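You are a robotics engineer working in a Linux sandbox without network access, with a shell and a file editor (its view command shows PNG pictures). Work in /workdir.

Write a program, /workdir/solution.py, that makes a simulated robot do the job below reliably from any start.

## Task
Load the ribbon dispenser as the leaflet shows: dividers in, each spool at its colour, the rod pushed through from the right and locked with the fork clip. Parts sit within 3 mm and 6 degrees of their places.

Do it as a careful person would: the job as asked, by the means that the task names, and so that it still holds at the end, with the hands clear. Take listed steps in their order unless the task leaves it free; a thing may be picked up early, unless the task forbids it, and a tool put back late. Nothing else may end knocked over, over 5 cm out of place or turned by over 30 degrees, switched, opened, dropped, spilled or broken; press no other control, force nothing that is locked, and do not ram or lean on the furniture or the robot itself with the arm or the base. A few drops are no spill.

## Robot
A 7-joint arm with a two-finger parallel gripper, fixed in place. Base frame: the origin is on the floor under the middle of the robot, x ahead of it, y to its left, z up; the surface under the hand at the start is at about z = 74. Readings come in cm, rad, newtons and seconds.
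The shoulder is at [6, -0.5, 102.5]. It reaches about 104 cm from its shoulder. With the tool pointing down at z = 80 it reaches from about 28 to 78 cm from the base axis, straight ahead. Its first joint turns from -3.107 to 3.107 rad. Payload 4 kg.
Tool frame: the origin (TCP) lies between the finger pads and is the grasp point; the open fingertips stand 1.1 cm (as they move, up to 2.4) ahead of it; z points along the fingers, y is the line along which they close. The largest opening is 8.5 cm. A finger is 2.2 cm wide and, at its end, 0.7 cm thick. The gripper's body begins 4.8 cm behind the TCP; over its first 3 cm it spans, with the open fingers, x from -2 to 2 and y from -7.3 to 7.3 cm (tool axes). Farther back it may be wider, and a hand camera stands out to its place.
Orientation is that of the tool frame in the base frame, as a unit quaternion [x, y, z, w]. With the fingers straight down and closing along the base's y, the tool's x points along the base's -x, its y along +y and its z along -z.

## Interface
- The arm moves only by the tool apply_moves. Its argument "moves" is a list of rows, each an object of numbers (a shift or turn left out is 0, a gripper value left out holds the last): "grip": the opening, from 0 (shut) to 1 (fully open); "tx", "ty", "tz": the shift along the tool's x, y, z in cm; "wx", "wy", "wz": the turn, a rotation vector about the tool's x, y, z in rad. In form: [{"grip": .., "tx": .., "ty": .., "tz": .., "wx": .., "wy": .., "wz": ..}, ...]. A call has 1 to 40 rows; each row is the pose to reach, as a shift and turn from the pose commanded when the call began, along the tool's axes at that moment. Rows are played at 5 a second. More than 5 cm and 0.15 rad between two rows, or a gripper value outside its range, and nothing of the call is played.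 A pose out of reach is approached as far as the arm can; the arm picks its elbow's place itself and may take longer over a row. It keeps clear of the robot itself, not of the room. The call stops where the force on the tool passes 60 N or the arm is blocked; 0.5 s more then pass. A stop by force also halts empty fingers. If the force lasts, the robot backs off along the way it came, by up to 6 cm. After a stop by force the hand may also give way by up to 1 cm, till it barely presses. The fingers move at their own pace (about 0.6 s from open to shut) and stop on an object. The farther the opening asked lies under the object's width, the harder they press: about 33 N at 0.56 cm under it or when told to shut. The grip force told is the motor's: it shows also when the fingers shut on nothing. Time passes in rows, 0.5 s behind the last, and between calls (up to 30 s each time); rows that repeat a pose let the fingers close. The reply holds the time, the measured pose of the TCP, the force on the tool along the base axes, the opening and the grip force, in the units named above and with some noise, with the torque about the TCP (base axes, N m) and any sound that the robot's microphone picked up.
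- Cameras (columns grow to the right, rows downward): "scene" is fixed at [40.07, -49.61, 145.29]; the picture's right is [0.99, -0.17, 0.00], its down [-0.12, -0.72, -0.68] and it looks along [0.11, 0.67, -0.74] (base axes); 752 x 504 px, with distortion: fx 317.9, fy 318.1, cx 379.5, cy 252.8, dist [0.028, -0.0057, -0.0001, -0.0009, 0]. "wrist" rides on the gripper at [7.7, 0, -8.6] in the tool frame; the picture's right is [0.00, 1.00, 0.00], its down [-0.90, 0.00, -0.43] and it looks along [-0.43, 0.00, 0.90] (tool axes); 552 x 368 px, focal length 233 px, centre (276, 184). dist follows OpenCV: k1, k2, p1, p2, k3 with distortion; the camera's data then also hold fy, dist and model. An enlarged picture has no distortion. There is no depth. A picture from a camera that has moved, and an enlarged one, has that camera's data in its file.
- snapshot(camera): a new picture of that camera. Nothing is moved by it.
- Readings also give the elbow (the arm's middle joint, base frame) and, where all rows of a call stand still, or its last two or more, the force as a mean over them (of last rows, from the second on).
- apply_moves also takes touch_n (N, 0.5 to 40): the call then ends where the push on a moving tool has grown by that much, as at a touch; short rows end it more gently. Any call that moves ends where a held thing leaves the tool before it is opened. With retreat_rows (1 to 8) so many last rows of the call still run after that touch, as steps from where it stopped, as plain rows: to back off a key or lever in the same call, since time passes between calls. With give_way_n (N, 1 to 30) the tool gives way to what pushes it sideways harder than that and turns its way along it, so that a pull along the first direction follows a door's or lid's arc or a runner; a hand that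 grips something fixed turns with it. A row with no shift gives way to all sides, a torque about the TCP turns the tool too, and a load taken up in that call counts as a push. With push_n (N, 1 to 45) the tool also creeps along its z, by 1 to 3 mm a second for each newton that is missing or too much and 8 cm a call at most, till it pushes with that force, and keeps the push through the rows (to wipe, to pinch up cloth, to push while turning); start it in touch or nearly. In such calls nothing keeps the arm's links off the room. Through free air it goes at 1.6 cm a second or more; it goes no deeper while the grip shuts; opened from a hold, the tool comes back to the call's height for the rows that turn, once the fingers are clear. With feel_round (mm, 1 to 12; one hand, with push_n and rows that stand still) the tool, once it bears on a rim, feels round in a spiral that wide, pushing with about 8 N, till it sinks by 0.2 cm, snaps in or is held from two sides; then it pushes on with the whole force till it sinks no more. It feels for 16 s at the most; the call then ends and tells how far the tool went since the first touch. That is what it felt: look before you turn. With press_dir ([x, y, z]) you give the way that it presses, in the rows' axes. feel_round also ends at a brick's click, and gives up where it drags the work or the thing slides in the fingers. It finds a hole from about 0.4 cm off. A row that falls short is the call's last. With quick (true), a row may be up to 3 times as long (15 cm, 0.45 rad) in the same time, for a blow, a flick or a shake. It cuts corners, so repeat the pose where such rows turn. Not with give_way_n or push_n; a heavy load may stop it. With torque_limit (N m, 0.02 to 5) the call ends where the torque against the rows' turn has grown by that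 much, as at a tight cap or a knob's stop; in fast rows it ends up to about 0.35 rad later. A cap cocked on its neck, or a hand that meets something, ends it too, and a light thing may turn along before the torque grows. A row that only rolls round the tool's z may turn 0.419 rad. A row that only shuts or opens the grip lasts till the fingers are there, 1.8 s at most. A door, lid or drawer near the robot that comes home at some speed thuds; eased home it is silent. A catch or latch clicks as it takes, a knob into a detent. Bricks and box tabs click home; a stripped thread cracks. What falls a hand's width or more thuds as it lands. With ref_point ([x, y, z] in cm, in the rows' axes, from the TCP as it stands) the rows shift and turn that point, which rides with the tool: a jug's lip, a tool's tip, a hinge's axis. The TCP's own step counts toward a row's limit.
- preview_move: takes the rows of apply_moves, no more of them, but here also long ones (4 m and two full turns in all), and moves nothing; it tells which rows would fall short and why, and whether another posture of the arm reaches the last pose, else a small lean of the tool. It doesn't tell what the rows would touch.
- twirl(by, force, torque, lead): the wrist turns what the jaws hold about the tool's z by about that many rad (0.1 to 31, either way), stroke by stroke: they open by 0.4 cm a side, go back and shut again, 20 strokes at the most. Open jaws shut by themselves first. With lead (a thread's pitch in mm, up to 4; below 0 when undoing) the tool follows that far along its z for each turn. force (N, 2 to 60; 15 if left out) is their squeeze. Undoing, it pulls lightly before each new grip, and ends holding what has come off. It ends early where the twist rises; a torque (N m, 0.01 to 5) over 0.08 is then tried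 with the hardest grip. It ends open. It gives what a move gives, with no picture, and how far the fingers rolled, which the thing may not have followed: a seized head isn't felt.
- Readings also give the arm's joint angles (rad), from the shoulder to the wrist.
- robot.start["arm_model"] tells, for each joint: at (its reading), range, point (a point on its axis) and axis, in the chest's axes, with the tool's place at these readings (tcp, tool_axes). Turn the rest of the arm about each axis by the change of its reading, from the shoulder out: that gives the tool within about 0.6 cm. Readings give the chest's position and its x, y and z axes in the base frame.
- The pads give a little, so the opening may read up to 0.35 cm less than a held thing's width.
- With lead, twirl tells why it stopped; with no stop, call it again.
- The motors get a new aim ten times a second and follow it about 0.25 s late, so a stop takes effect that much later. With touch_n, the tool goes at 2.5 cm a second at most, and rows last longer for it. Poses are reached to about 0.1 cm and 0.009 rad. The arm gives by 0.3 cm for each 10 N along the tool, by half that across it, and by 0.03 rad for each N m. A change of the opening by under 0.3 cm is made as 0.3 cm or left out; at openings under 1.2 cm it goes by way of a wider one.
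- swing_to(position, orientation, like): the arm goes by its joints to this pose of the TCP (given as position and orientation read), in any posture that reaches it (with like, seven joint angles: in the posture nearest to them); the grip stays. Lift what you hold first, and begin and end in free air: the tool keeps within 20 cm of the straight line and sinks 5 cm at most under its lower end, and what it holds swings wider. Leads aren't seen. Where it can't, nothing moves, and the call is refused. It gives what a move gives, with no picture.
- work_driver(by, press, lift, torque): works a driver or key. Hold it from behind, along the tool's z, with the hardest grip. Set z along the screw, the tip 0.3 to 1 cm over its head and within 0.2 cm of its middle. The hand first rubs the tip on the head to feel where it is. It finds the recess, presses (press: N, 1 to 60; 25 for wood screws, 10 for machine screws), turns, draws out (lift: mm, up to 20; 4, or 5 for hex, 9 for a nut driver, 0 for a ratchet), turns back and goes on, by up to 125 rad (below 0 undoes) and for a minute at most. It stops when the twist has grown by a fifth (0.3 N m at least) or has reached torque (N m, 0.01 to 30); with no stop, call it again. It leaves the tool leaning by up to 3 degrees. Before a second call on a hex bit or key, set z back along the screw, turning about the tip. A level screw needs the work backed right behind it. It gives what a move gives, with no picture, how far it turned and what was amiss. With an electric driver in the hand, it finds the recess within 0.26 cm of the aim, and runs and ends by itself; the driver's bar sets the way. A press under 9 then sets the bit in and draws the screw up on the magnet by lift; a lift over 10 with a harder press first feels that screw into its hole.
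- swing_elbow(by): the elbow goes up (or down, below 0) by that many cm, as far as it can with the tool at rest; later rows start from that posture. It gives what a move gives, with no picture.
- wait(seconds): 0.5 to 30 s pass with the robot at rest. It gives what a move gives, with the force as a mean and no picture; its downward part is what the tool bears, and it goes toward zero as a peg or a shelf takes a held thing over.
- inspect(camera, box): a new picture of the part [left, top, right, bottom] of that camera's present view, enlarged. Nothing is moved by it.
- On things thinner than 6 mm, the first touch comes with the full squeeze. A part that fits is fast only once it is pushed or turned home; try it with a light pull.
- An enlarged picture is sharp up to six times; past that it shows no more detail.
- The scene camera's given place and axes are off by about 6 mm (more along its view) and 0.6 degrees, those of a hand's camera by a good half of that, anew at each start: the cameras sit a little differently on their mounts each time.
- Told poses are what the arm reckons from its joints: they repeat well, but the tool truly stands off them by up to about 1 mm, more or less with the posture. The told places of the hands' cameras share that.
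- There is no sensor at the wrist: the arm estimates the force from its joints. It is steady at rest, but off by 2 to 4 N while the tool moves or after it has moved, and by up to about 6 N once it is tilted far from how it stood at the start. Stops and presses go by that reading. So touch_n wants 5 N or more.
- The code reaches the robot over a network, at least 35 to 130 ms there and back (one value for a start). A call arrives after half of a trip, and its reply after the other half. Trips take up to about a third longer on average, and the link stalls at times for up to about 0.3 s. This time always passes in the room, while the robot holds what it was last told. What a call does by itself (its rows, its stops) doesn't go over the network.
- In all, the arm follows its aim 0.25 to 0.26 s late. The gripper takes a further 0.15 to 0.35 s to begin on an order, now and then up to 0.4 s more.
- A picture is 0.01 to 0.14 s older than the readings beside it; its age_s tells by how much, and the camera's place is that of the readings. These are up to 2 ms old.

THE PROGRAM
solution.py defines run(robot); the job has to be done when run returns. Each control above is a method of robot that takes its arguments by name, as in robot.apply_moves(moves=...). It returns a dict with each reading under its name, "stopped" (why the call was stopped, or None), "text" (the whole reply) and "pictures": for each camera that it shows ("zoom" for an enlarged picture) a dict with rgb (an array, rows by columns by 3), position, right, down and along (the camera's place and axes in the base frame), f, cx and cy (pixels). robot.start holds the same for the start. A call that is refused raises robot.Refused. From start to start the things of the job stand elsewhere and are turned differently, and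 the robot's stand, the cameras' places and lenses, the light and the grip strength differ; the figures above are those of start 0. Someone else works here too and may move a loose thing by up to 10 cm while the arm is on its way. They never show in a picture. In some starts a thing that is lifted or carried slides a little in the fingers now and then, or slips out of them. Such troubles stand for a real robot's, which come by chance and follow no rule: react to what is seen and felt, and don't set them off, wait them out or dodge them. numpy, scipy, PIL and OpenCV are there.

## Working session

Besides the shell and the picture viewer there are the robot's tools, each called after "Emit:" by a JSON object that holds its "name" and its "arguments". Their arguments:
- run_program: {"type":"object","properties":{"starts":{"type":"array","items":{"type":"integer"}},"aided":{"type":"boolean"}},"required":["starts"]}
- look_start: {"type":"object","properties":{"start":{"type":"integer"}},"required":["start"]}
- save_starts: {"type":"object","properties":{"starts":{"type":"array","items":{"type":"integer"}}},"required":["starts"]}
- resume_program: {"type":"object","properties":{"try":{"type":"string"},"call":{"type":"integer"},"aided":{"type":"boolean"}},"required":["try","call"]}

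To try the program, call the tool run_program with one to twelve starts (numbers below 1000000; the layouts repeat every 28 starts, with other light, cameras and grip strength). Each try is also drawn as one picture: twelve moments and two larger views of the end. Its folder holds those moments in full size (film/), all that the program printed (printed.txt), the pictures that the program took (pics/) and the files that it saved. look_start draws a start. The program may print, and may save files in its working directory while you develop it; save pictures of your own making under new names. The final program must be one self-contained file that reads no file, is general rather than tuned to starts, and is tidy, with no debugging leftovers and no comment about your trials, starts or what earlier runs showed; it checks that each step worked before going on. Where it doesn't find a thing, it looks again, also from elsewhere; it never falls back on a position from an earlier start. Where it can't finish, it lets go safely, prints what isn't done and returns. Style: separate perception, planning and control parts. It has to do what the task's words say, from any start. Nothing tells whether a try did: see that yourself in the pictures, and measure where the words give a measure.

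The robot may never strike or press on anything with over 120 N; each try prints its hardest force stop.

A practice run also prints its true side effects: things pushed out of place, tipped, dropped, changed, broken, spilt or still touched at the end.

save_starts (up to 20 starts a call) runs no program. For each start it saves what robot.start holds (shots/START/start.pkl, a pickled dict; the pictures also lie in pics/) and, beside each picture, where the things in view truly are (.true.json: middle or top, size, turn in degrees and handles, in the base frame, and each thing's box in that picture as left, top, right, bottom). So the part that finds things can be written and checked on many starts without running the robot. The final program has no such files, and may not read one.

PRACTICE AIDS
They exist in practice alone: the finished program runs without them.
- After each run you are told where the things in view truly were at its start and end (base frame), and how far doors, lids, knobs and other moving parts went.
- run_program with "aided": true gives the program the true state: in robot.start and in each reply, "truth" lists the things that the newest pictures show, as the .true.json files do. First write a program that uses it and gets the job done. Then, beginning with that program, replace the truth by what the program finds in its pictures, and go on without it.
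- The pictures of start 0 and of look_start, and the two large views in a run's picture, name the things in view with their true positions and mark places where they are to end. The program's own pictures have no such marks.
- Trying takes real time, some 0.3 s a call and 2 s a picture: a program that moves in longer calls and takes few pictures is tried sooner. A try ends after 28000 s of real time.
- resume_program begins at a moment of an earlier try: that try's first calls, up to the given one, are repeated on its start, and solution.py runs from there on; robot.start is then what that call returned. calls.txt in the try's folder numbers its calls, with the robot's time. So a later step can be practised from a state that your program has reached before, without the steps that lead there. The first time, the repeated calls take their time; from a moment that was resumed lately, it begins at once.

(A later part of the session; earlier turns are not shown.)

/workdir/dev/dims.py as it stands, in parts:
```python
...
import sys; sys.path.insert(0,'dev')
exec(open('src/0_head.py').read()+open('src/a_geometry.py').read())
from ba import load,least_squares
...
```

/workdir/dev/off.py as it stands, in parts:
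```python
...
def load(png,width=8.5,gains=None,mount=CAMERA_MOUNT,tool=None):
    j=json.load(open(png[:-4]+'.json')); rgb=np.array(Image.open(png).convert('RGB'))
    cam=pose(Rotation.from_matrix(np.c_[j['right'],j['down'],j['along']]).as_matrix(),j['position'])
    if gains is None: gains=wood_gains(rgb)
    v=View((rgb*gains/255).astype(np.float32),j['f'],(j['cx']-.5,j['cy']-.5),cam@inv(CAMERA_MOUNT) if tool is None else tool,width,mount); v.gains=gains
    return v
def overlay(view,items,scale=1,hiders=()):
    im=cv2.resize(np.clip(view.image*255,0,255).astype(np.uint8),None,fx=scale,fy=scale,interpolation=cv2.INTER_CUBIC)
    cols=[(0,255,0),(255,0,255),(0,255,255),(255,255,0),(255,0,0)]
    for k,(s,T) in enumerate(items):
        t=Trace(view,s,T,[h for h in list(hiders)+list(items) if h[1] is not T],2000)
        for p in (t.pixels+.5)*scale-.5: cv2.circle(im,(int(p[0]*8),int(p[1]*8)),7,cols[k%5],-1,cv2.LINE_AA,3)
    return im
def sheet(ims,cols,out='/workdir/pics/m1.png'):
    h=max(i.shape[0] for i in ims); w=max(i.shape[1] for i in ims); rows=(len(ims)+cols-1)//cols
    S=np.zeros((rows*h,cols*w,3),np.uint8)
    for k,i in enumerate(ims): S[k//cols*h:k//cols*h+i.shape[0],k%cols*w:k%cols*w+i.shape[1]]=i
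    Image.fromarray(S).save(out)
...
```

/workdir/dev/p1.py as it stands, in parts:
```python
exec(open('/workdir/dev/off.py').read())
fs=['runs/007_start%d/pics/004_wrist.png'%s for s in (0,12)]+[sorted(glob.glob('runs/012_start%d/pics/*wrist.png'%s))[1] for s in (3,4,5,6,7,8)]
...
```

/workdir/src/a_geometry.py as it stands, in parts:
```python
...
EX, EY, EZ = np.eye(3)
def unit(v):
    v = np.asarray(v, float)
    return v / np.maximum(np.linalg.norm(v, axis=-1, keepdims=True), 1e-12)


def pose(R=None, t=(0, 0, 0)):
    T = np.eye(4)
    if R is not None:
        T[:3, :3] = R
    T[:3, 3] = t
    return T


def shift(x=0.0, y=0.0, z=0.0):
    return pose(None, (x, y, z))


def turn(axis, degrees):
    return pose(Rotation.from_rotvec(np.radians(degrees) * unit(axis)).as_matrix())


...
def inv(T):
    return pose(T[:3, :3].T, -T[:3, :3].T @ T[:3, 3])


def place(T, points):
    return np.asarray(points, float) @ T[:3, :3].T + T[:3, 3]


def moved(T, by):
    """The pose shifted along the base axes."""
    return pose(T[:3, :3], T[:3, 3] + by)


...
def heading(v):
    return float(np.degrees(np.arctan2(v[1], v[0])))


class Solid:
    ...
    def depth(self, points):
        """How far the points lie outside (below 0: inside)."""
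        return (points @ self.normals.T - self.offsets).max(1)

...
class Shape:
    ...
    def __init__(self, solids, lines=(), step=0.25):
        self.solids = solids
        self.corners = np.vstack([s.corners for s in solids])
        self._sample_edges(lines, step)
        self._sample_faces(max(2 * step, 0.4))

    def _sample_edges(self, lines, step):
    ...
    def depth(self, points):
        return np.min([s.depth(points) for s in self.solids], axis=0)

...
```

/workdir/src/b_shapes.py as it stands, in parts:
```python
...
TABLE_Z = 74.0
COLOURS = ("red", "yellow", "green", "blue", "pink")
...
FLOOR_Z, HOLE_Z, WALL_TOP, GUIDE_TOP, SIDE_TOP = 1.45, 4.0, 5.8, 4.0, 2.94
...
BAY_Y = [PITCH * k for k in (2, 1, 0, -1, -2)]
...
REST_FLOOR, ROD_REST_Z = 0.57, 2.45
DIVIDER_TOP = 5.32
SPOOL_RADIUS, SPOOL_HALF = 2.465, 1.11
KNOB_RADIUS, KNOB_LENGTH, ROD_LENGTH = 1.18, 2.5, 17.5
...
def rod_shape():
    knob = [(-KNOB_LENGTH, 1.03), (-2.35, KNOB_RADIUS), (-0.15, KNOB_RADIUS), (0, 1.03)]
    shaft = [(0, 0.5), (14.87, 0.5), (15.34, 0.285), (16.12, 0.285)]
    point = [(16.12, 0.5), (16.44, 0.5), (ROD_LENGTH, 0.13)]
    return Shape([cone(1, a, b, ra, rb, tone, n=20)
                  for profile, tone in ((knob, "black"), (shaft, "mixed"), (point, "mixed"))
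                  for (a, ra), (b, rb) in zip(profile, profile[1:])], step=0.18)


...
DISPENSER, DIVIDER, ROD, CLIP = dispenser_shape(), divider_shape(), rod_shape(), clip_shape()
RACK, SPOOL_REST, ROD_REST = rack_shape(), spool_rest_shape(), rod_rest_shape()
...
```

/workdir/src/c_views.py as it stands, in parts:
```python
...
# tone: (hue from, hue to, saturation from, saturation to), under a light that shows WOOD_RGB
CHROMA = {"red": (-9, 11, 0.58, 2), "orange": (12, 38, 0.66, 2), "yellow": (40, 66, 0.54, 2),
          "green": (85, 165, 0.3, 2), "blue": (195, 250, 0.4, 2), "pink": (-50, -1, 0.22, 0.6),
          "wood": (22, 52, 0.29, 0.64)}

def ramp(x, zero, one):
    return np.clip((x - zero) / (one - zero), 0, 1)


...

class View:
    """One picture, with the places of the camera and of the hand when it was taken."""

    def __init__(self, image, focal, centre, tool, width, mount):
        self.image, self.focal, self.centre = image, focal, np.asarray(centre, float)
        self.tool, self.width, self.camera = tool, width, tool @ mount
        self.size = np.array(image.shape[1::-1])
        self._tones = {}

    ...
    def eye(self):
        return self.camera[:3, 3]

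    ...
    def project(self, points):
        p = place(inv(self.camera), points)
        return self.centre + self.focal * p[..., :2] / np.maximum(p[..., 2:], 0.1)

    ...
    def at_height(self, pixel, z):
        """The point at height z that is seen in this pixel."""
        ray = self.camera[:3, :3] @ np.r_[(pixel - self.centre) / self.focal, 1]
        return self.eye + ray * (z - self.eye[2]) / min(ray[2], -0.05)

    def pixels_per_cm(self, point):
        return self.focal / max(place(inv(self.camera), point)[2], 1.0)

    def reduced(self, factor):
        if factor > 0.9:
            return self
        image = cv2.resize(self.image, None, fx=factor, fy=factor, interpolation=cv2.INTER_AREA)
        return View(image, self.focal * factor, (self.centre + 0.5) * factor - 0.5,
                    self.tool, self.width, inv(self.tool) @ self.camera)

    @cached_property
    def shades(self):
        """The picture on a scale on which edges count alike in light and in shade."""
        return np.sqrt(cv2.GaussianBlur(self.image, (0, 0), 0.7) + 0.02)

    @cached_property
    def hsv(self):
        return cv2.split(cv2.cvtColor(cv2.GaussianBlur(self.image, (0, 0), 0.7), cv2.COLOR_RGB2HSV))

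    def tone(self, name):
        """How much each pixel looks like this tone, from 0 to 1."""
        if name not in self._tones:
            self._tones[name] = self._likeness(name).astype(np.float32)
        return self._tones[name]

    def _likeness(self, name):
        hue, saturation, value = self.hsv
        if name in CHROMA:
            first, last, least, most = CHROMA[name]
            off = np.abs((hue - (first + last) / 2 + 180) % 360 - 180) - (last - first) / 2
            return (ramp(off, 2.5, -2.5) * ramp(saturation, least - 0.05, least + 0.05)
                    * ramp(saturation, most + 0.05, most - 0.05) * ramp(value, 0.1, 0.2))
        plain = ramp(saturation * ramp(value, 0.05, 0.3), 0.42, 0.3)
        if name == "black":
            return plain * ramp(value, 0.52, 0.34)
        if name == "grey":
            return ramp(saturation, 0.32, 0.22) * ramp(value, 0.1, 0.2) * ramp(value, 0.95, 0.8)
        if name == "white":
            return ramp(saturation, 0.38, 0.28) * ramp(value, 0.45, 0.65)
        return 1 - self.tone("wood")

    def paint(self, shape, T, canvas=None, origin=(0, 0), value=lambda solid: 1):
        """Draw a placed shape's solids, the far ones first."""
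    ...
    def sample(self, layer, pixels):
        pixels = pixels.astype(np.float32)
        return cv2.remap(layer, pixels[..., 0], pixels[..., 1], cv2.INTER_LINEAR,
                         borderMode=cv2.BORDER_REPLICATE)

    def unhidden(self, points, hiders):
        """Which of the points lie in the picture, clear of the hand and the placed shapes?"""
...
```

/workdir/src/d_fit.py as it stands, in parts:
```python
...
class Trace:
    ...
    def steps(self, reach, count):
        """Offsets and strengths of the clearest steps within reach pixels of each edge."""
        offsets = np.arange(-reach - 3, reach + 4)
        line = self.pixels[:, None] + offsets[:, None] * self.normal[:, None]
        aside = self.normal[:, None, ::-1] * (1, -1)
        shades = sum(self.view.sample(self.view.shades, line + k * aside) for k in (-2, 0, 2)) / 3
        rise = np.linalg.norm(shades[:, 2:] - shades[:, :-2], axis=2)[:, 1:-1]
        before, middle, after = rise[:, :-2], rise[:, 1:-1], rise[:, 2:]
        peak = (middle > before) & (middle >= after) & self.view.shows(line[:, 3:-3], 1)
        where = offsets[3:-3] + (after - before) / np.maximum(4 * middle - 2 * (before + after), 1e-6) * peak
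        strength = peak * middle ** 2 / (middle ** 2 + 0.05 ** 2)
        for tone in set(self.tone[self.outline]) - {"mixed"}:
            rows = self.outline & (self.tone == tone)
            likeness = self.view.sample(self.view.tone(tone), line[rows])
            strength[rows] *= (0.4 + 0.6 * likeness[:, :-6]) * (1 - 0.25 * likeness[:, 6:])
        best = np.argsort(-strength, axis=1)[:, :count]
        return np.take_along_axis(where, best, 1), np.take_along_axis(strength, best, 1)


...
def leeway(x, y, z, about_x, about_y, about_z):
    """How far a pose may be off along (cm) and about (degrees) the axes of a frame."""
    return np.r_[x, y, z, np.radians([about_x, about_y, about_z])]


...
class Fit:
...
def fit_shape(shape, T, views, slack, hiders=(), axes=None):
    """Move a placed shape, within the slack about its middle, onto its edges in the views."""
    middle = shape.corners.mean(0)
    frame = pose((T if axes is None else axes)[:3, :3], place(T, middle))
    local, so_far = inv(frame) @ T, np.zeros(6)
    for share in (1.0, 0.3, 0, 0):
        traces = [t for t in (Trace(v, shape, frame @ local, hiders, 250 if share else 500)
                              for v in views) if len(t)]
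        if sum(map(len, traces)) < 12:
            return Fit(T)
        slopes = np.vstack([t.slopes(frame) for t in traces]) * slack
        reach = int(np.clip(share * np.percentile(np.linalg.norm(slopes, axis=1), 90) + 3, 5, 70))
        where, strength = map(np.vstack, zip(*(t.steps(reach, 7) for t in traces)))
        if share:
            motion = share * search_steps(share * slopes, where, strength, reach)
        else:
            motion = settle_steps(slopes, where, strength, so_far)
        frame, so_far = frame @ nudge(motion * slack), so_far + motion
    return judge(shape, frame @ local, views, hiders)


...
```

View /workdir/pics/m1.png

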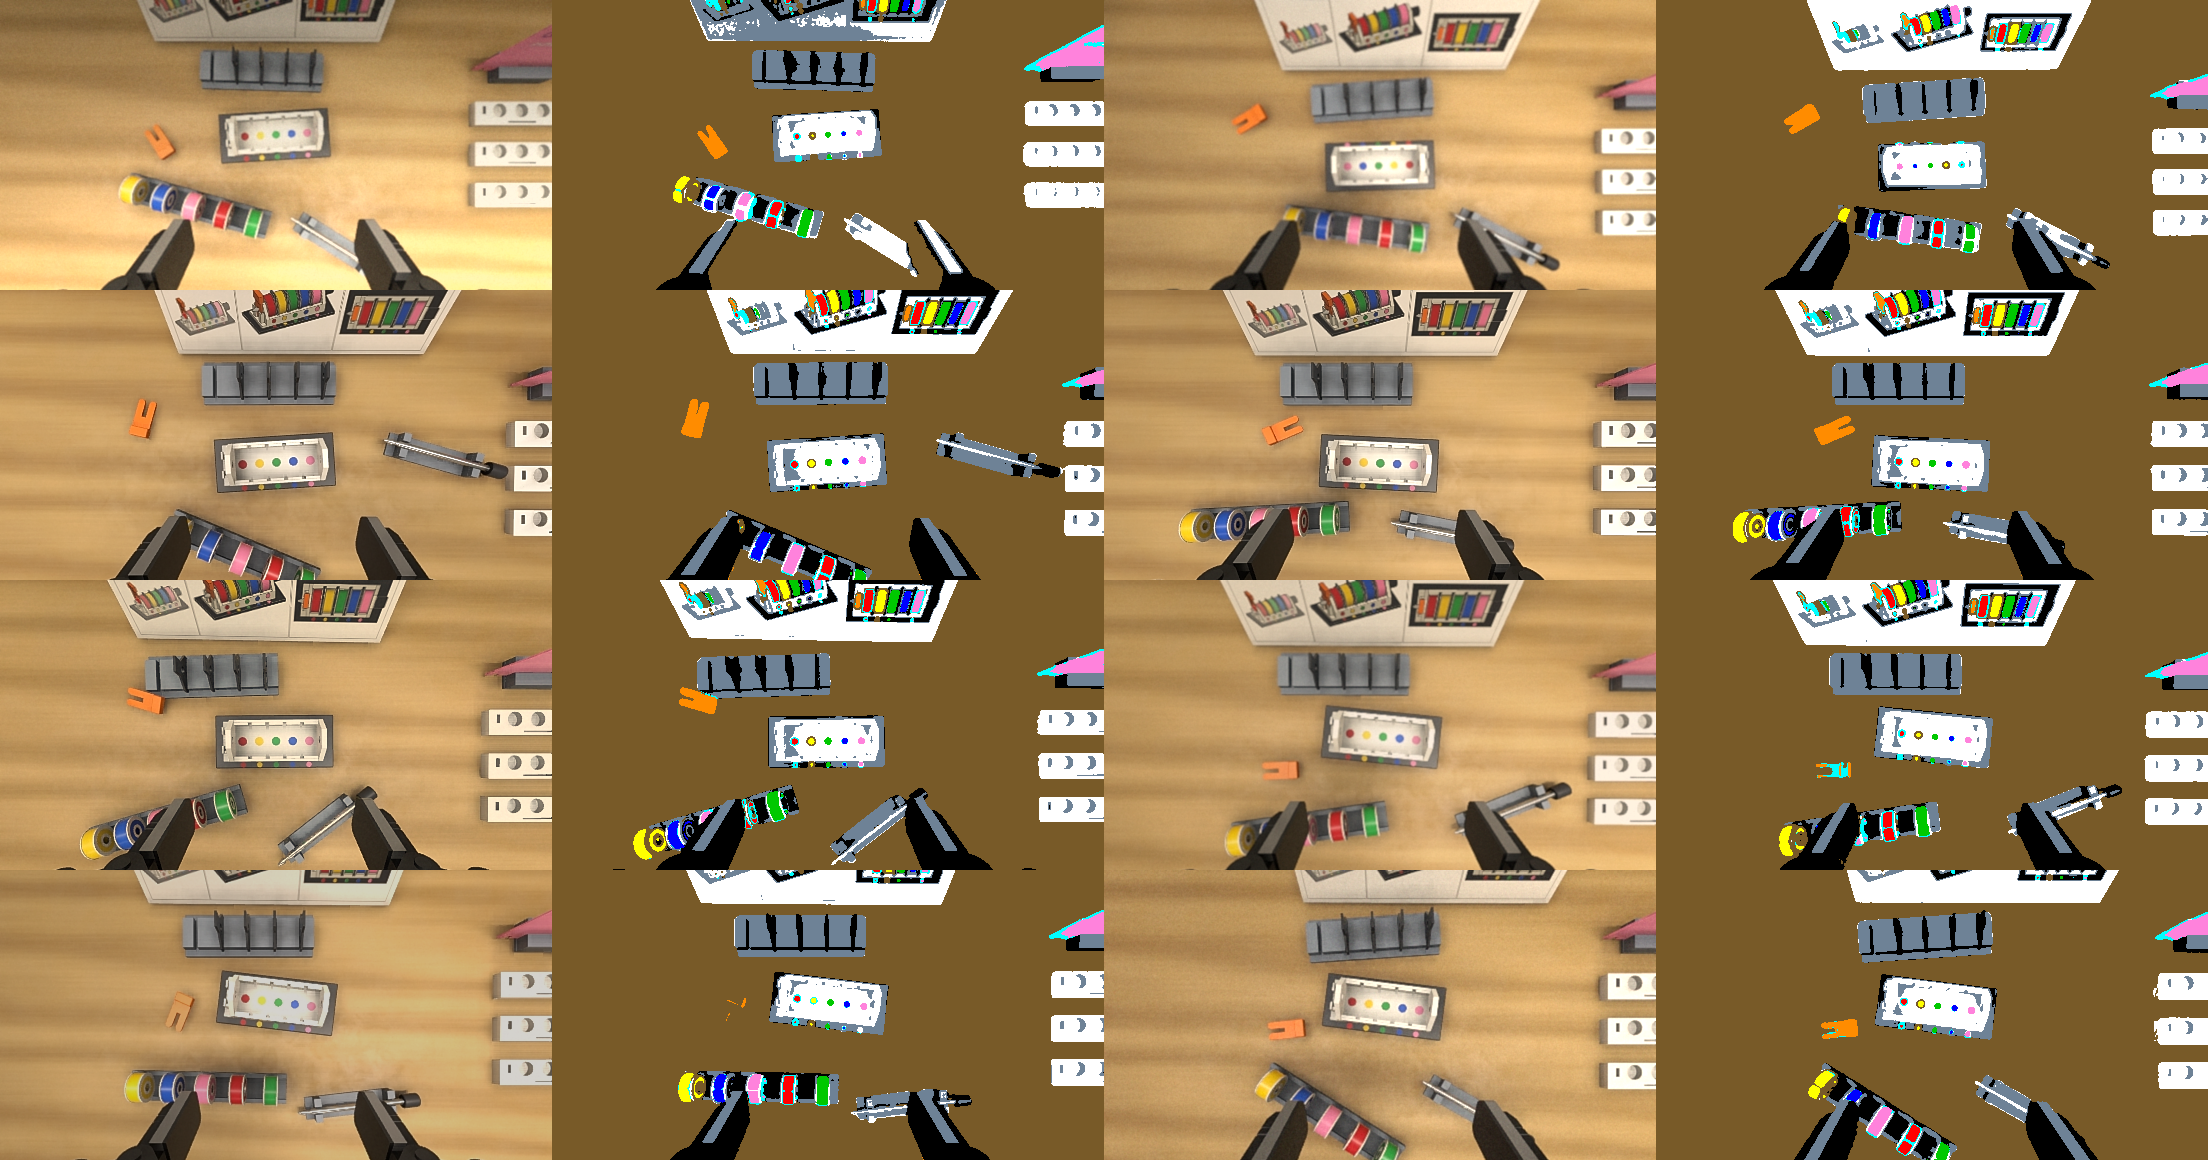

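```bash
cd /workdir && cat > dev/p2.py <<'EOF'
exec(open('/workdir/dev/off.py').read())
import matplotlib; matplotlib.use('Agg'); import matplotlib.pyplot as plt
fig,ax=plt.subplots(2,4,figsize=(18,8))
for n,s in enumerate(range(2,10)):
    L=pickle.load(open(f'runs/012_start{s}/log.pkl','rb')); fs=sorted(glob.glob(f'runs/012_start{s}/pics/*wrist.png'))[1:]
    g=load(fs[0]).gains; t=[t for t in L[0]['truth'] if 'clip' in t['name']][0]
    P=shift(*t['centre'])@turn(EZ,t['yaw']+90)@turn(EX,85)@shift(0,0,1.6); C=[];W=[]
    for f in fs[:25]:
        v=load(f,gains=g); pts=place(P,[(x,0.3,z) for x in (-.9,-.8,.8,.9) for z in (1,.5,-.5,-1,-2,-3)]); ok=v.unhidden(pts,[])&(v.project(pts)[:,1]<200)
        hsv=np.dstack(v.hsv)
        if ok.any(): C.append(v.sample(hsv,v.project(pts[ok])[None])[0])
        w=hsv[:220:9,::9].reshape(-1,3); W.append(w)
    C=np.vstack(C);W=np.vstack(W); a=ax.flat[n]; a.scatter(W[:,0],W[:,1],c=W[:,2],s=1,vmin=.3,vmax=1.1,cmap='winter'); a.scatter(C[:,0],C[:,1],c=C[:,2],s=8,vmin=.3,vmax=1.1,cmap='autumn'); a.set_xlim(0,65); a.set_ylim(0.1,1); a.set_title(f'{s} {g}'); a.grid()
plt.tight_layout(); plt.savefig('pics/m1.png',dpi=80)
EOF
python3 dev/p2.py
```

```text
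Traceback (most recent call last):
  File "/workdir/dev/p2.py", line 2, in <module>
    import matplotlib; matplotlib.use('Agg'); import matplotlib.pyplot as plt
    ^^^^^^^^^^^^^^^^^
ModuleNotFoundError: No module named 'matplotlib'
```

View /workdir/pics/m1.png

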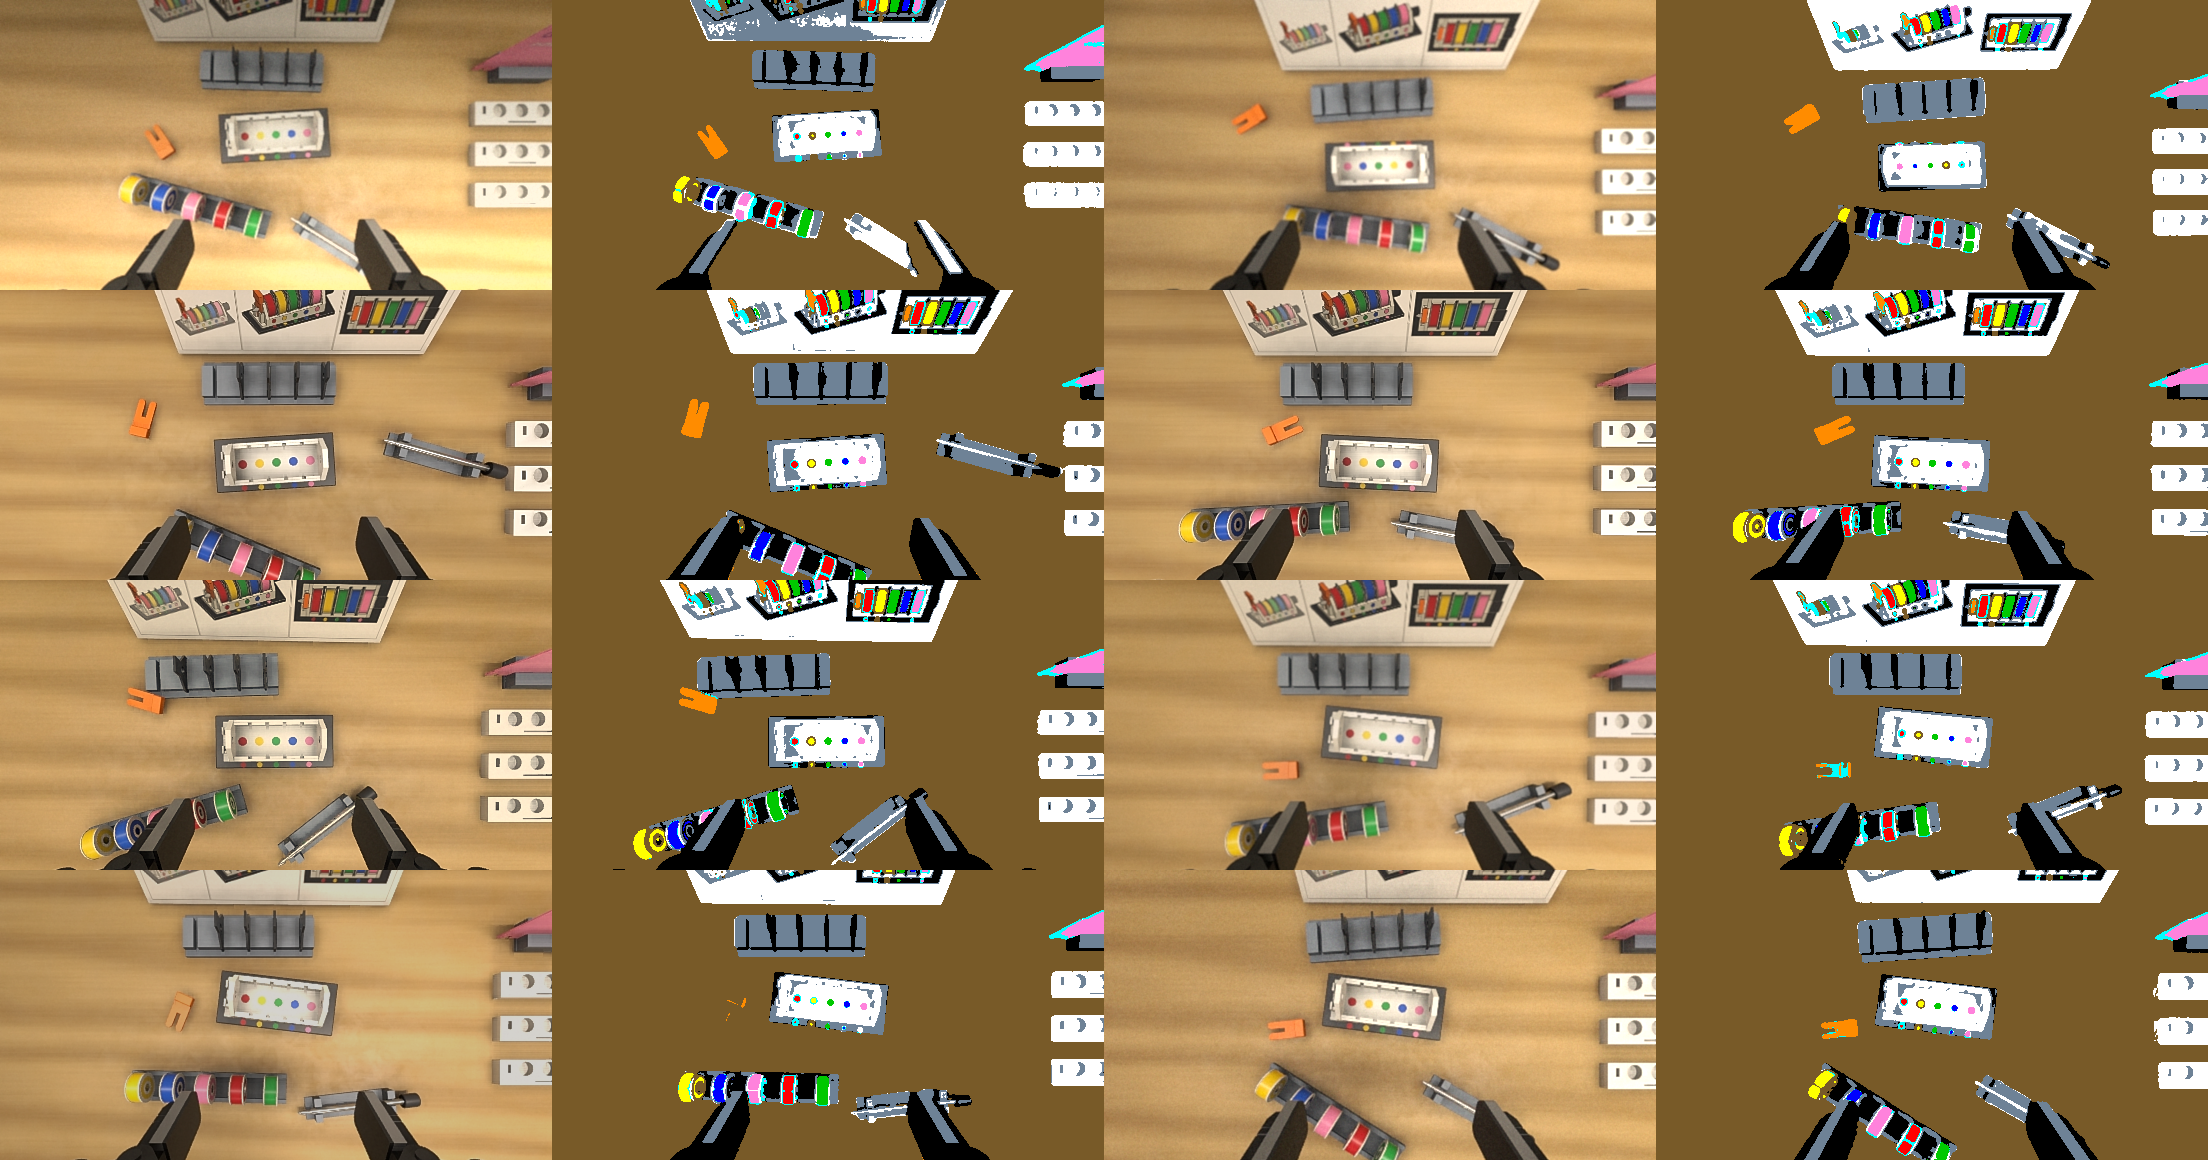

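```bash
cd /workdir && cat > dev/p2.py <<'EOF'
exec(open('/workdir/dev/off.py').read())
for n,s in enumerate(range(2,10)):
    L=pickle.load(open(f'runs/012_start{s}/log.pkl','rb')); fs=sorted(glob.glob(f'runs/012_start{s}/pics/*wrist.png'))[1:]
    g=load(fs[0]).gains; t=[t for t in L[0]['truth'] if 'clip' in t['name']][0]
    P=shift(*t['centre'])@turn(EZ,t['yaw']+90)@turn(EX,85)@shift(0,0,1.6); C=[];W=[]
    for f in fs[:25]:
        v=load(f,gains=g); pts=place(P,[(x,0.3,z) for x in (-.9,-.8,.8,.9) for z in (1,.5,-.5,-1,-2,-3)]); ok=v.unhidden(pts,[])&(v.project(pts)[:,1]<200)
        hsv=np.dstack(v.hsv)
        if ok.any(): C.append(v.sample(hsv,v.project(pts[ok])[None])[0])
        w=hsv[:220:9,::9].reshape(-1,3); W.append(w[(w[:,0]>15)&(w[:,0]<55)&(w[:,1]>.33)&(w[:,1]<.68)])
    C=np.vstack(C);W=np.vstack(W); q=lambda A,k:np.percentile(A[:,k],[2,50,98])
    br=W[W[:,2]>.7]; dk=W[W[:,2]<.55]
    print(s,'clip',q(C,0).round(),q(C,1),q(C,2),'first',np.median(C[:20],0),'| bright',q(br,0).round(),q(br,1),'dark',q(dk,0).round(),q(dk,1))
EOF
python3 dev/p2.py
```

```text
2 clip [21. 25. 35.] [0.47 0.69 0.85] [0.47 0.86 1.17] first [25.24  0.66  0.78] | bright [32. 35. 36.] [0.45 0.5  0.54] dark [17. 33. 41.] [0.33 0.42 0.67]
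3 clip [23. 25. 29.] [0.74 0.81 0.88] [0.82 1.06 1.09] first [24.07  0.79  1.03] | bright [33. 35. 36.] [0.45 0.5  0.54] dark [18. 33. 41.] [0.33 0.48 0.66]
4 clip [21. 23. 27.] [0.67 0.75 0.87] [0.65 1.03 1.07] first [23.05  0.76  1.06] | bright [33. 35. 36.] [0.46 0.5  0.54] dark [19. 34. 41.] [0.34 0.46 0.65]
5 clip [12. 26. 55.] [0.04 0.75 0.87] [0.22 0.91 1.05] first [24.56  0.68  0.73] | bright [34. 35. 36.] [0.46 0.5  0.55] dark [18. 33. 41.] [0.34 0.49 0.65]
6 clip [23. 25. 27.] [0.63 0.77 0.82] [0.88 0.92 0.96] first [22.84  0.64  0.95] | bright [34. 35. 36.] [0.45 0.5  0.54] dark [18. 33. 41.] [0.34 0.49 0.63]
7 clip [21. 27. 31.] [0.55 0.74 0.81] [0.7  0.83 0.84] first [30.62  0.57  0.83] | bright [33. 35. 38.] [0.44 0.49 0.53] dark [19. 33. 39.] [0.34 0.49 0.63]
8 clip [21. 23. 25.] [0.64 0.73 0.87] [0.48 0.98 1.09] first [22.53  0.68  1.01] | bright [33. 35. 36.] [0.45 0.5  0.54] dark [17. 33. 40.] [0.33 0.46 0.65]
9 clip [23. 24. 25.] [0.76 0.85 0.93] [0.52 0.91 1.03] first [23.92  0.8   1.01] | bright [33. 35. 36.] [0.45 0.5  0.54] dark [18. 33. 41.] [0.34 0.48 0.64]
```

```bash
cd /workdir && python3 - <<'EOF'
import re
p='src/c_views.py'; s=open(p).read()
s=s.replace('''"orange": (12, 38, 0.66, 2), "yellow": (40, 66, 0.54, 2),''','''"orange": (11, 38, 0.48, 2), "yellow": (41, 66, 0.54, 2),''')
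s=s.replace('''CHROMA = {"red": (-9, 11, 0.58, 2),''','''CHROMA = {"red": (-9, 10, 0.5, 2),''')
s=s.replace('''"pink": (-50, -1, 0.22, 0.6),''','''"pink": (-50, -3, 0.2, 0.6),''')
s=s.replace('''"wood": (22, 52, 0.29, 0.64)}''','''"wood": (22, 52, 0.31, 0.68)}''')
s=s.replace('''            return (ramp(off, 2.5, -2.5) * ramp(saturation, least - 0.05, least + 0.05)
                    * ramp(saturation, most + 0.05, most - 0.05) * ramp(value, 0.1, 0.2))
''','''            like = (ramp(off, 2.5, -2.5) * ramp(saturation, least - 0.05, least + 0.05)
                    * ramp(saturation, most + 0.05, most - 0.05) * ramp(value, 0.1, 0.2))
            if name == "orange":  # redder and richer than wood, which itself grows so in the shade
                warmth = (saturation - 0.5) / 0.1 + (35 - hue) / 4
                return like * ramp(warmth - 3 * ramp(value, 0.72, 0.5), 0.9, 1.7)
            return like * (1 - self.tone("orange")) if name == "wood" else like
''')
s=s.replace('''    def tone(self, name):''','''    @cached_property
    def grain(self):
        return edge_directions(self.shades, 0.025)

    def tone(self, name):''')
s=s.replace('''class View:''','''def edge_directions(image, faint):
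    """Two layers that tell the direction of the edge at each pixel, whichever side is brighter."""
    gx, gy = (np.atleast_3d(cv2.Sobel(image, cv2.CV_32F, k, 1 - k, scale=1 / 8)) for k in (1, 0))
    xx, yy, xy = (gx * gx).sum(2), (gy * gy).sum(2), (gx * gy).sum(2)
    return np.dstack([xx - yy, 2 * xy]) / (xx + yy + faint ** 2)[..., None]


class View:''')
open(p,'w').write(s)
p='src/d_fit.py'; s=open(p).read()
s=s.replace('''- {"mixed"}:''','''- {"mixed", "metal"}:''')
open(p,'w').write(s)
p='src/b_shapes.py'; s=open(p).read()
s=s.replace('''(shaft, "mixed"), (point, "mixed"))''','''(shaft, "metal"), (point, "metal"))''')
s=s.replace('''DIVIDER_TOP = 5.32
''','''DIVIDER_TOP, SPOOL_SEAT_Z, SPOOL_REST_Z = 5.32, 3.95, 3.05
''')
open(p,'w').write(s)
p='src/a_geometry.py'; s=open(p).read()
s=s.replace('''        self.corners = np.vstack([s.corners for s in solids])
''','''        self.corners = np.vstack([s.corners for s in solids])
        self.middle = (self.corners.min(0) + self.corners.max(0)) / 2
        self.radius = np.linalg.norm(self.corners - self.middle, axis=1).max()
''')
open(p,'w').write(s)
p='src/d_fit.py'; s=open(p).read()
s=s.replace('''    middle = shape.corners.mean(0)
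    frame = pose((T if axes is None else axes)[:3, :3], place(T, middle))
''','''    frame = pose((T if axes is None else axes)[:3, :3], place(T, shape.middle))
''')
open(p,'w').write(s)
EOF
cat > src/e_find.py <<'EOF'


# --------------------------------------------------------------------------
# Perception, part 3: finding things
# --------------------------------------------------------------------------

ON_TABLE = leeway(0.8, 0.8, 0.05, 0, 0, 5)
FREE = leeway(0.7, 0.7, 0.7, 12, 12, 12)


def cover(view, placed, margin=0.0):
    """The pixels that the hand and the placed shapes take up, and so many cm around them."""
    canvas = view.paint(*view.hand)
    canvas = cv2.dilate(canvas, np.ones((3, 3), np.uint8), iterations=int(view.focal / 80))
    things = np.zeros_like(canvas)
    for shape, T in placed:
        view.paint(shape, T, things)
    grow = int(margin * view.focal / max(view.eye[2] - TABLE_Z, 5))
    return (canvas | cv2.dilate(things, np.ones((2 * grow + 1, 2 * grow + 1), np.uint8))) > 0


def blobs(view, tone, explained, least_width):
    """Middles and areas (cm2 at table height) of the unexplained patches of a tone."""
    scale = view.focal / max(view.eye[2] - TABLE_Z, 5)
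    mask = ((view.tone(tone) > 0.5) & ~explained).astype(np.uint8)
    disc = cv2.getStructuringElement(cv2.MORPH_ELLIPSE, (max(int(least_width * scale), 2),) * 2)
    mask = cv2.morphologyEx(mask, cv2.MORPH_OPEN, disc)
    _, labels = cv2.connectedComponents(cv2.dilate(mask, np.ones((int(scale) | 1,) * 2, np.uint8)))
    found = []
    for label in range(1, labels.max() + 1):
        rows, columns = np.nonzero((labels == label) & (mask > 0))
        found.append((np.array([columns.mean(), rows.mean()]), len(rows) / scale ** 2))
    return found


def sightings(views, tone, explained, least_width):
    """Points in the room, with areas, where the views show patches of a tone."""
    found = []
    layers = [cv2.blur(v.tone(tone) * ~hidden, (5, 5)) for v, hidden in zip(views, explained)]
    for view, hidden in zip(views, explained):
        for pixel, area in blobs(view, tone, hidden, least_width):
            points = np.array([view.at_height(pixel, TABLE_Z + h) for h in np.arange(0.3, 9, 0.3)])
            votes = 0.3 * np.exp(-(points[:, 2] - TABLE_Z) / 4)
            for other, layer in zip(views, layers):
                if other is not view:
                    votes += other.sample(layer, other.project(points)[None])[0]
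            weights = np.maximum(votes - 0.8 * votes.max(), 0)
            found.append((np.average(points, axis=0, weights=weights), area))
    found.sort(key=lambda sighting: -sighting[1])
    return [s for k, s in enumerate(found)
            if all(np.linalg.norm((s[0] - t[0])[:2]) > 3 for t in found[:k])]


class Matcher:
    """Slides the outline of a shape over one view, near a point of the room."""

    def __init__(self, view, tone, near, around, hidden, pixels_per_cm):
        self.view = view = view.reduced(pixels_per_cm / view.pixels_per_cm(near))
        self.tone, self.scale = tone, view.pixels_per_cm(near)
        self.around = int(around * self.scale)
        layers = np.dstack([view.tone(tone) - 0.4, view.grain])
        layers[cv2.resize(hidden.astype(np.uint8), tuple(view.size), interpolation=cv2.INTER_NEAREST) > 0] = 0
        self.border = self.around + int(25 * self.scale)
        self.layers = np.pad(layers, [(self.border,) * 2] * 2 + [(0, 0)])

    def best(self, shape, T):
        """The score of the best slide, and the pixel where it puts the shape's middle."""
        ring = max(int(0.7 * self.scale), 2)
        pixels = self.view.project(place(T, shape.corners))
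        first, last = np.floor(pixels.min(0)).astype(int) - ring - 1, np.ceil(pixels.max(0)).astype(int) + ring + 2
        (left, top), (right, bottom) = first + self.border - self.around, last + self.border + self.around
        if min(left, top) < 0 or right > self.layers.shape[1] or bottom > self.layers.shape[0]:
            return -1.0, pixels.mean(0)
        canvas = self.view.paint(shape, T, np.zeros((last - first)[::-1], np.uint8), first,
                                 lambda solid: 1 if solid.tone == "metal" else 2)
        inside = (canvas == 2).astype(np.uint8)
        outside = (cv2.dilate(inside, np.ones((2 * ring + 1,) * 2, np.uint8)) > 0) & (canvas == 0)
        outline = edge_directions(cv2.GaussianBlur((canvas > 0).astype(np.float32), (0, 0), 0.7), 0.2)
        pattern = np.dstack([inside / max(inside.sum(), 1) - 0.7 * outside / max(outside.sum(), 1),
                             outline / np.linalg.norm(outline, axis=2).sum()])
        scores = cv2.matchTemplate(self.layers[top:bottom, left:right], pattern.astype(np.float32), cv2.TM_CCORR)
        _, score, _, corner = cv2.minMaxLoc(scores)
        return score, self.view.project(place(T, shape.middle)) + corner - self.around


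def find_fixture(shape, views, placed, on_bench):
    """Where a thing of this shape stands on the table, among the patches that are not yet explained."""
    guesses = []
    for view in views:
        hidden = cover(view, placed, 0.3)
        for pixel, area in blobs(view, "mixed", hidden, 1.0):
            near = view.at_height(pixel, TABLE_Z + 1)
            if area > 15 and on_bench(near):
                matcher = Matcher(view, "mixed", near, min(3 + area / 25, 16), hidden, 3.0)
                for yaw in range(0, 180, 5):
                    T = shift(near[0], near[1], TABLE_Z) @ turn(EZ, yaw)
                    middle = place(T, shape.middle)
                    score, pixel = matcher.best(shape, T)
                    guesses.append((score, moved(T, matcher.view.at_height(pixel, middle[2]) - middle)))
    guesses = [T for _, T in sorted(guesses, key=lambda guess: -guess[0]) if on_bench(T[:3, 3])]
    fits = [fit_shape(shape, T, views, ON_TABLE, placed) for T in distinct(shape, guesses, 4, 1.5)]
    return max(fits, key=lambda fit: fit.edges * min(fit.seen, 0.5), default=Fit(None))


def gap_between(shape, T, U):
    """How far the corners of a shape in one pose lie from those in the other."""
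    corners = shape.corners[::max(len(shape.corners) // 80, 1)]
    return np.linalg.norm(place(T, corners)[:, None] - place(U, shape.corners), axis=2).min(1).max()


def distinct(shape, poses, count, apart):
    kept = []
    for T in poses:
        if all(gap_between(shape, T, U) > apart for U in kept):
            kept.append(T)
            if len(kept) == count:
                break
    return kept


def crossing(views, pixels, fallback):
    """The point nearest to the rays through these pixels."""
    A, b = 1e-3 * np.eye(3), 1e-3 * fallback
    for view, pixel in zip(views, pixels):
        ray = unit(view.at_height(pixel, TABLE_Z) - view.eye)
        across = np.eye(3) - np.outer(ray, ray)
        A, b = A + across, b + across @ view.eye
    return np.linalg.solve(A, b)


def sunk(shape, T, placed):
    """How deep a placed shape would lie in the table or in the others."""
    points = place(T, shape.skin)
    depths = [TABLE_Z - points[:, 2].min()]
    for other, U in placed:
        local = place(inv(U), points)
        local = local[np.linalg.norm(local - other.middle, axis=1) < other.radius]
        if len(local):
            depths.append(-other.depth(local).min())
    return max(depths)


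def find_loose(shape, tone, attitudes, views, near, placed):
    """The pose of a part that lies in any of the attitudes with its patch of tone near a point."""
    matchers = [Matcher(view, tone, near, 2.5, cover(view, []), 5.0) for view in views]
    patch = np.mean([solid.middle for solid in shape.solids if solid.tone != "metal"], axis=0)
    guesses = []
    for R in attitudes:
        T = moved(R, near - place(R, patch))
        scores, pixels = zip(*(matcher.best(shape, T) for matcher in matchers))
        middle = place(T, shape.middle)
        middle_seen = crossing([matcher.view for matcher in matchers], pixels, middle)
        miss = max(np.linalg.norm(m.view.project(middle_seen) - p) / m.scale for m, p in zip(matchers, pixels))
        guesses.append((np.mean(scores) - 0.3 * miss, moved(T, middle_seen - middle)))
    guesses = [T for _, T in sorted(guesses, key=lambda guess: -guess[0])]
    slack = FREE * np.r_[1, 1, 1, [min(4 / shape.radius, 1)] * 3]
    fits = [fit_shape(shape, T, views, slack, placed) for T in distinct(shape, guesses, 6, 0.9)]
    best = max(fits, key=lambda fit: fit.quality * min(fit.seen, 0.6) - max(sunk(shape, fit.pose, placed) - 0.3, 0))
    again = fit_shape(shape, best.pose, views, slack / 2, placed)
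    return max(best, again, key=lambda fit: fit.quality)


def dot_votes(views, dispenser, placed):
    """For each bay and colour, how well the bay's dots show that colour."""
    votes = np.zeros((len(BAY_Y), len(COLOURS)))
    for view in views:
        for x, z in ((0, FLOOR_Z + 0.05), (-3.965, 0.95), (-3.43, 2.165)):
            points = place(dispenser, [(x, y, z) for y in BAY_Y])
            seen = view.unhidden(points, [(DISPENSER, dispenser), *placed])
            for k, colour in enumerate(COLOURS):
                votes[:, k] += seen * view.sample(view.tone(colour), view.project(points)[None])[0]
    return votes


def dotted_side(views, dispenser):
    """The dispenser's pose or its half turn, whichever has the dots on its front."""
    def dots_seen(T):
        points = place(T, [(x, y, z) for y in BAY_Y for x, z in ((-3.965, 0.95), (-3.43, 2.165))])
        return sum(np.sum(view.unhidden(points, [(DISPENSER, T)])
                          * view.sample(view.tone(colour), view.project(points)[None])[0])
                   for view in views for colour in COLOURS)
    return max(dispenser, dispenser @ turn(EZ, 180), key=dots_seen)
EOF
cat > dev/p3.py <<'EOF'
exec(open('/workdir/dev/off.py').read())
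fs=['runs/007_start%d/pics/004_wrist.png'%s for s in (0,12)]+[sorted(glob.glob('runs/012_start%d/pics/*wrist.png'%s))[1] for s in (2,3,4,5,6,7,8,9)]
ims=[]
for f in fs:
    v=load(f); placed=[]; t0=time.time(); r=[]
    for sh in (DISPENSER,RACK,SPOOL_REST,ROD_REST):
        F=find_fixture(sh,[v],placed,lambda p:30<p[0]<84 and abs(p[1])<50)
        if F.pose is not None: placed.append((sh,F.pose)); r.append('%.1f,%.1f,%.0f e%.2f t%.2f s%.2f'%(*F.pose[:2,3],(heading(F.pose[:3,0])+90)%180-90,F.edges,F.tones,F.seen))
    print(' | '.join(r),'%.1fs'%(time.time()-t0))
    ims+=[overlay(v,placed)[:300]]
sheet(ims,3)
EOF
python3 dev/p3.py
```

```text
65.9,-8.5,4 e0.65 t0.85 s1.00 | 78.0,-5.9,-2 e0.58 t0.96 s1.00 | 53.0,5.9,-16 e0.49 t0.41 s1.00 | 46.3,-18.8,-32 e0.57 t0.73 s0.84 2.0s
60.4,-14.2,1 e0.67 t0.88 s1.00 | 72.8,-13.1,3 e0.58 t0.97 s1.00 | 49.1,-9.9,-8 e0.44 t0.50 s0.96 | 47.5,-36.1,-26 e0.59 t0.88 s0.71 1.9s
65.6,-8.2,10 e0.79 t0.82 s1.00 | 77.1,-2.9,-0 e0.59 t0.94 s1.00 | 51.5,5.1,12 e0.47 t0.44 s0.91 | 61.5,-32.0,-37 e0.65 t0.83 s1.00 2.5s
59.7,-4.8,4 e0.65 t0.86 s1.00 | 73.3,-3.5,0 e0.64 t0.97 s1.00 | 44.0,0.9,-23 e0.68 t0.56 s0.83 | 60.9,-31.7,-15 e0.64 t0.89 s1.00 3.3s
59.9,-17.6,-3 e0.73 t0.87 s1.00 | 73.7,-12.0,-1 e0.60 t0.97 s1.00 | 50.2,1.3,2 e0.52 t0.54 s0.85 | 48.3,-28.0,-13 e0.53 t0.83 s0.67 1.9s
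61.9,-8.4,0 e0.70 t0.85 s1.00 | 73.3,2.4,2 e0.63 t0.92 s1.00 | 47.6,12.8,16 e0.39 t0.34 s0.71 | 47.0,-15.8,38 e0.58 t0.87 s0.99 2.3s
62.4,1.0,-5 e0.70 t0.87 s1.00 | 73.3,7.7,-0 e0.55 t0.95 s1.00 | 46.9,13.6,8 e0.51 t0.47 s0.71 | 80.2,-9.8,-0 e0.46 t0.53 s1.00 3.4s
66.9,-2.2,-7 e0.77 t0.82 s1.00 | 78.6,2.9,-0 e0.61 t0.95 s1.00 | 52.5,9.9,-1 e0.50 t0.45 s0.96 | 49.5,-13.7,6 e0.52 t0.77 s0.79 2.9s
66.2,1.4,-7 e0.63 t0.86 s1.00 | 78.2,3.6,4 e0.61 t0.97 s1.00 | 47.1,10.7,-32 e0.60 t0.51 s0.94 | 69.6,-42.8,1 e0.27 t0.16 s0.61 3.1s
61.1,-7.4,12 e0.54 t0.87 s1.00 | 73.4,-1.9,-1 e0.53 t0.98 s1.00 | 45.7,5.4,16 e0.53 t0.52 s0.62 | 52.8,-30.4,-27 e0.59 t0.90 s1.00 2.4s
```

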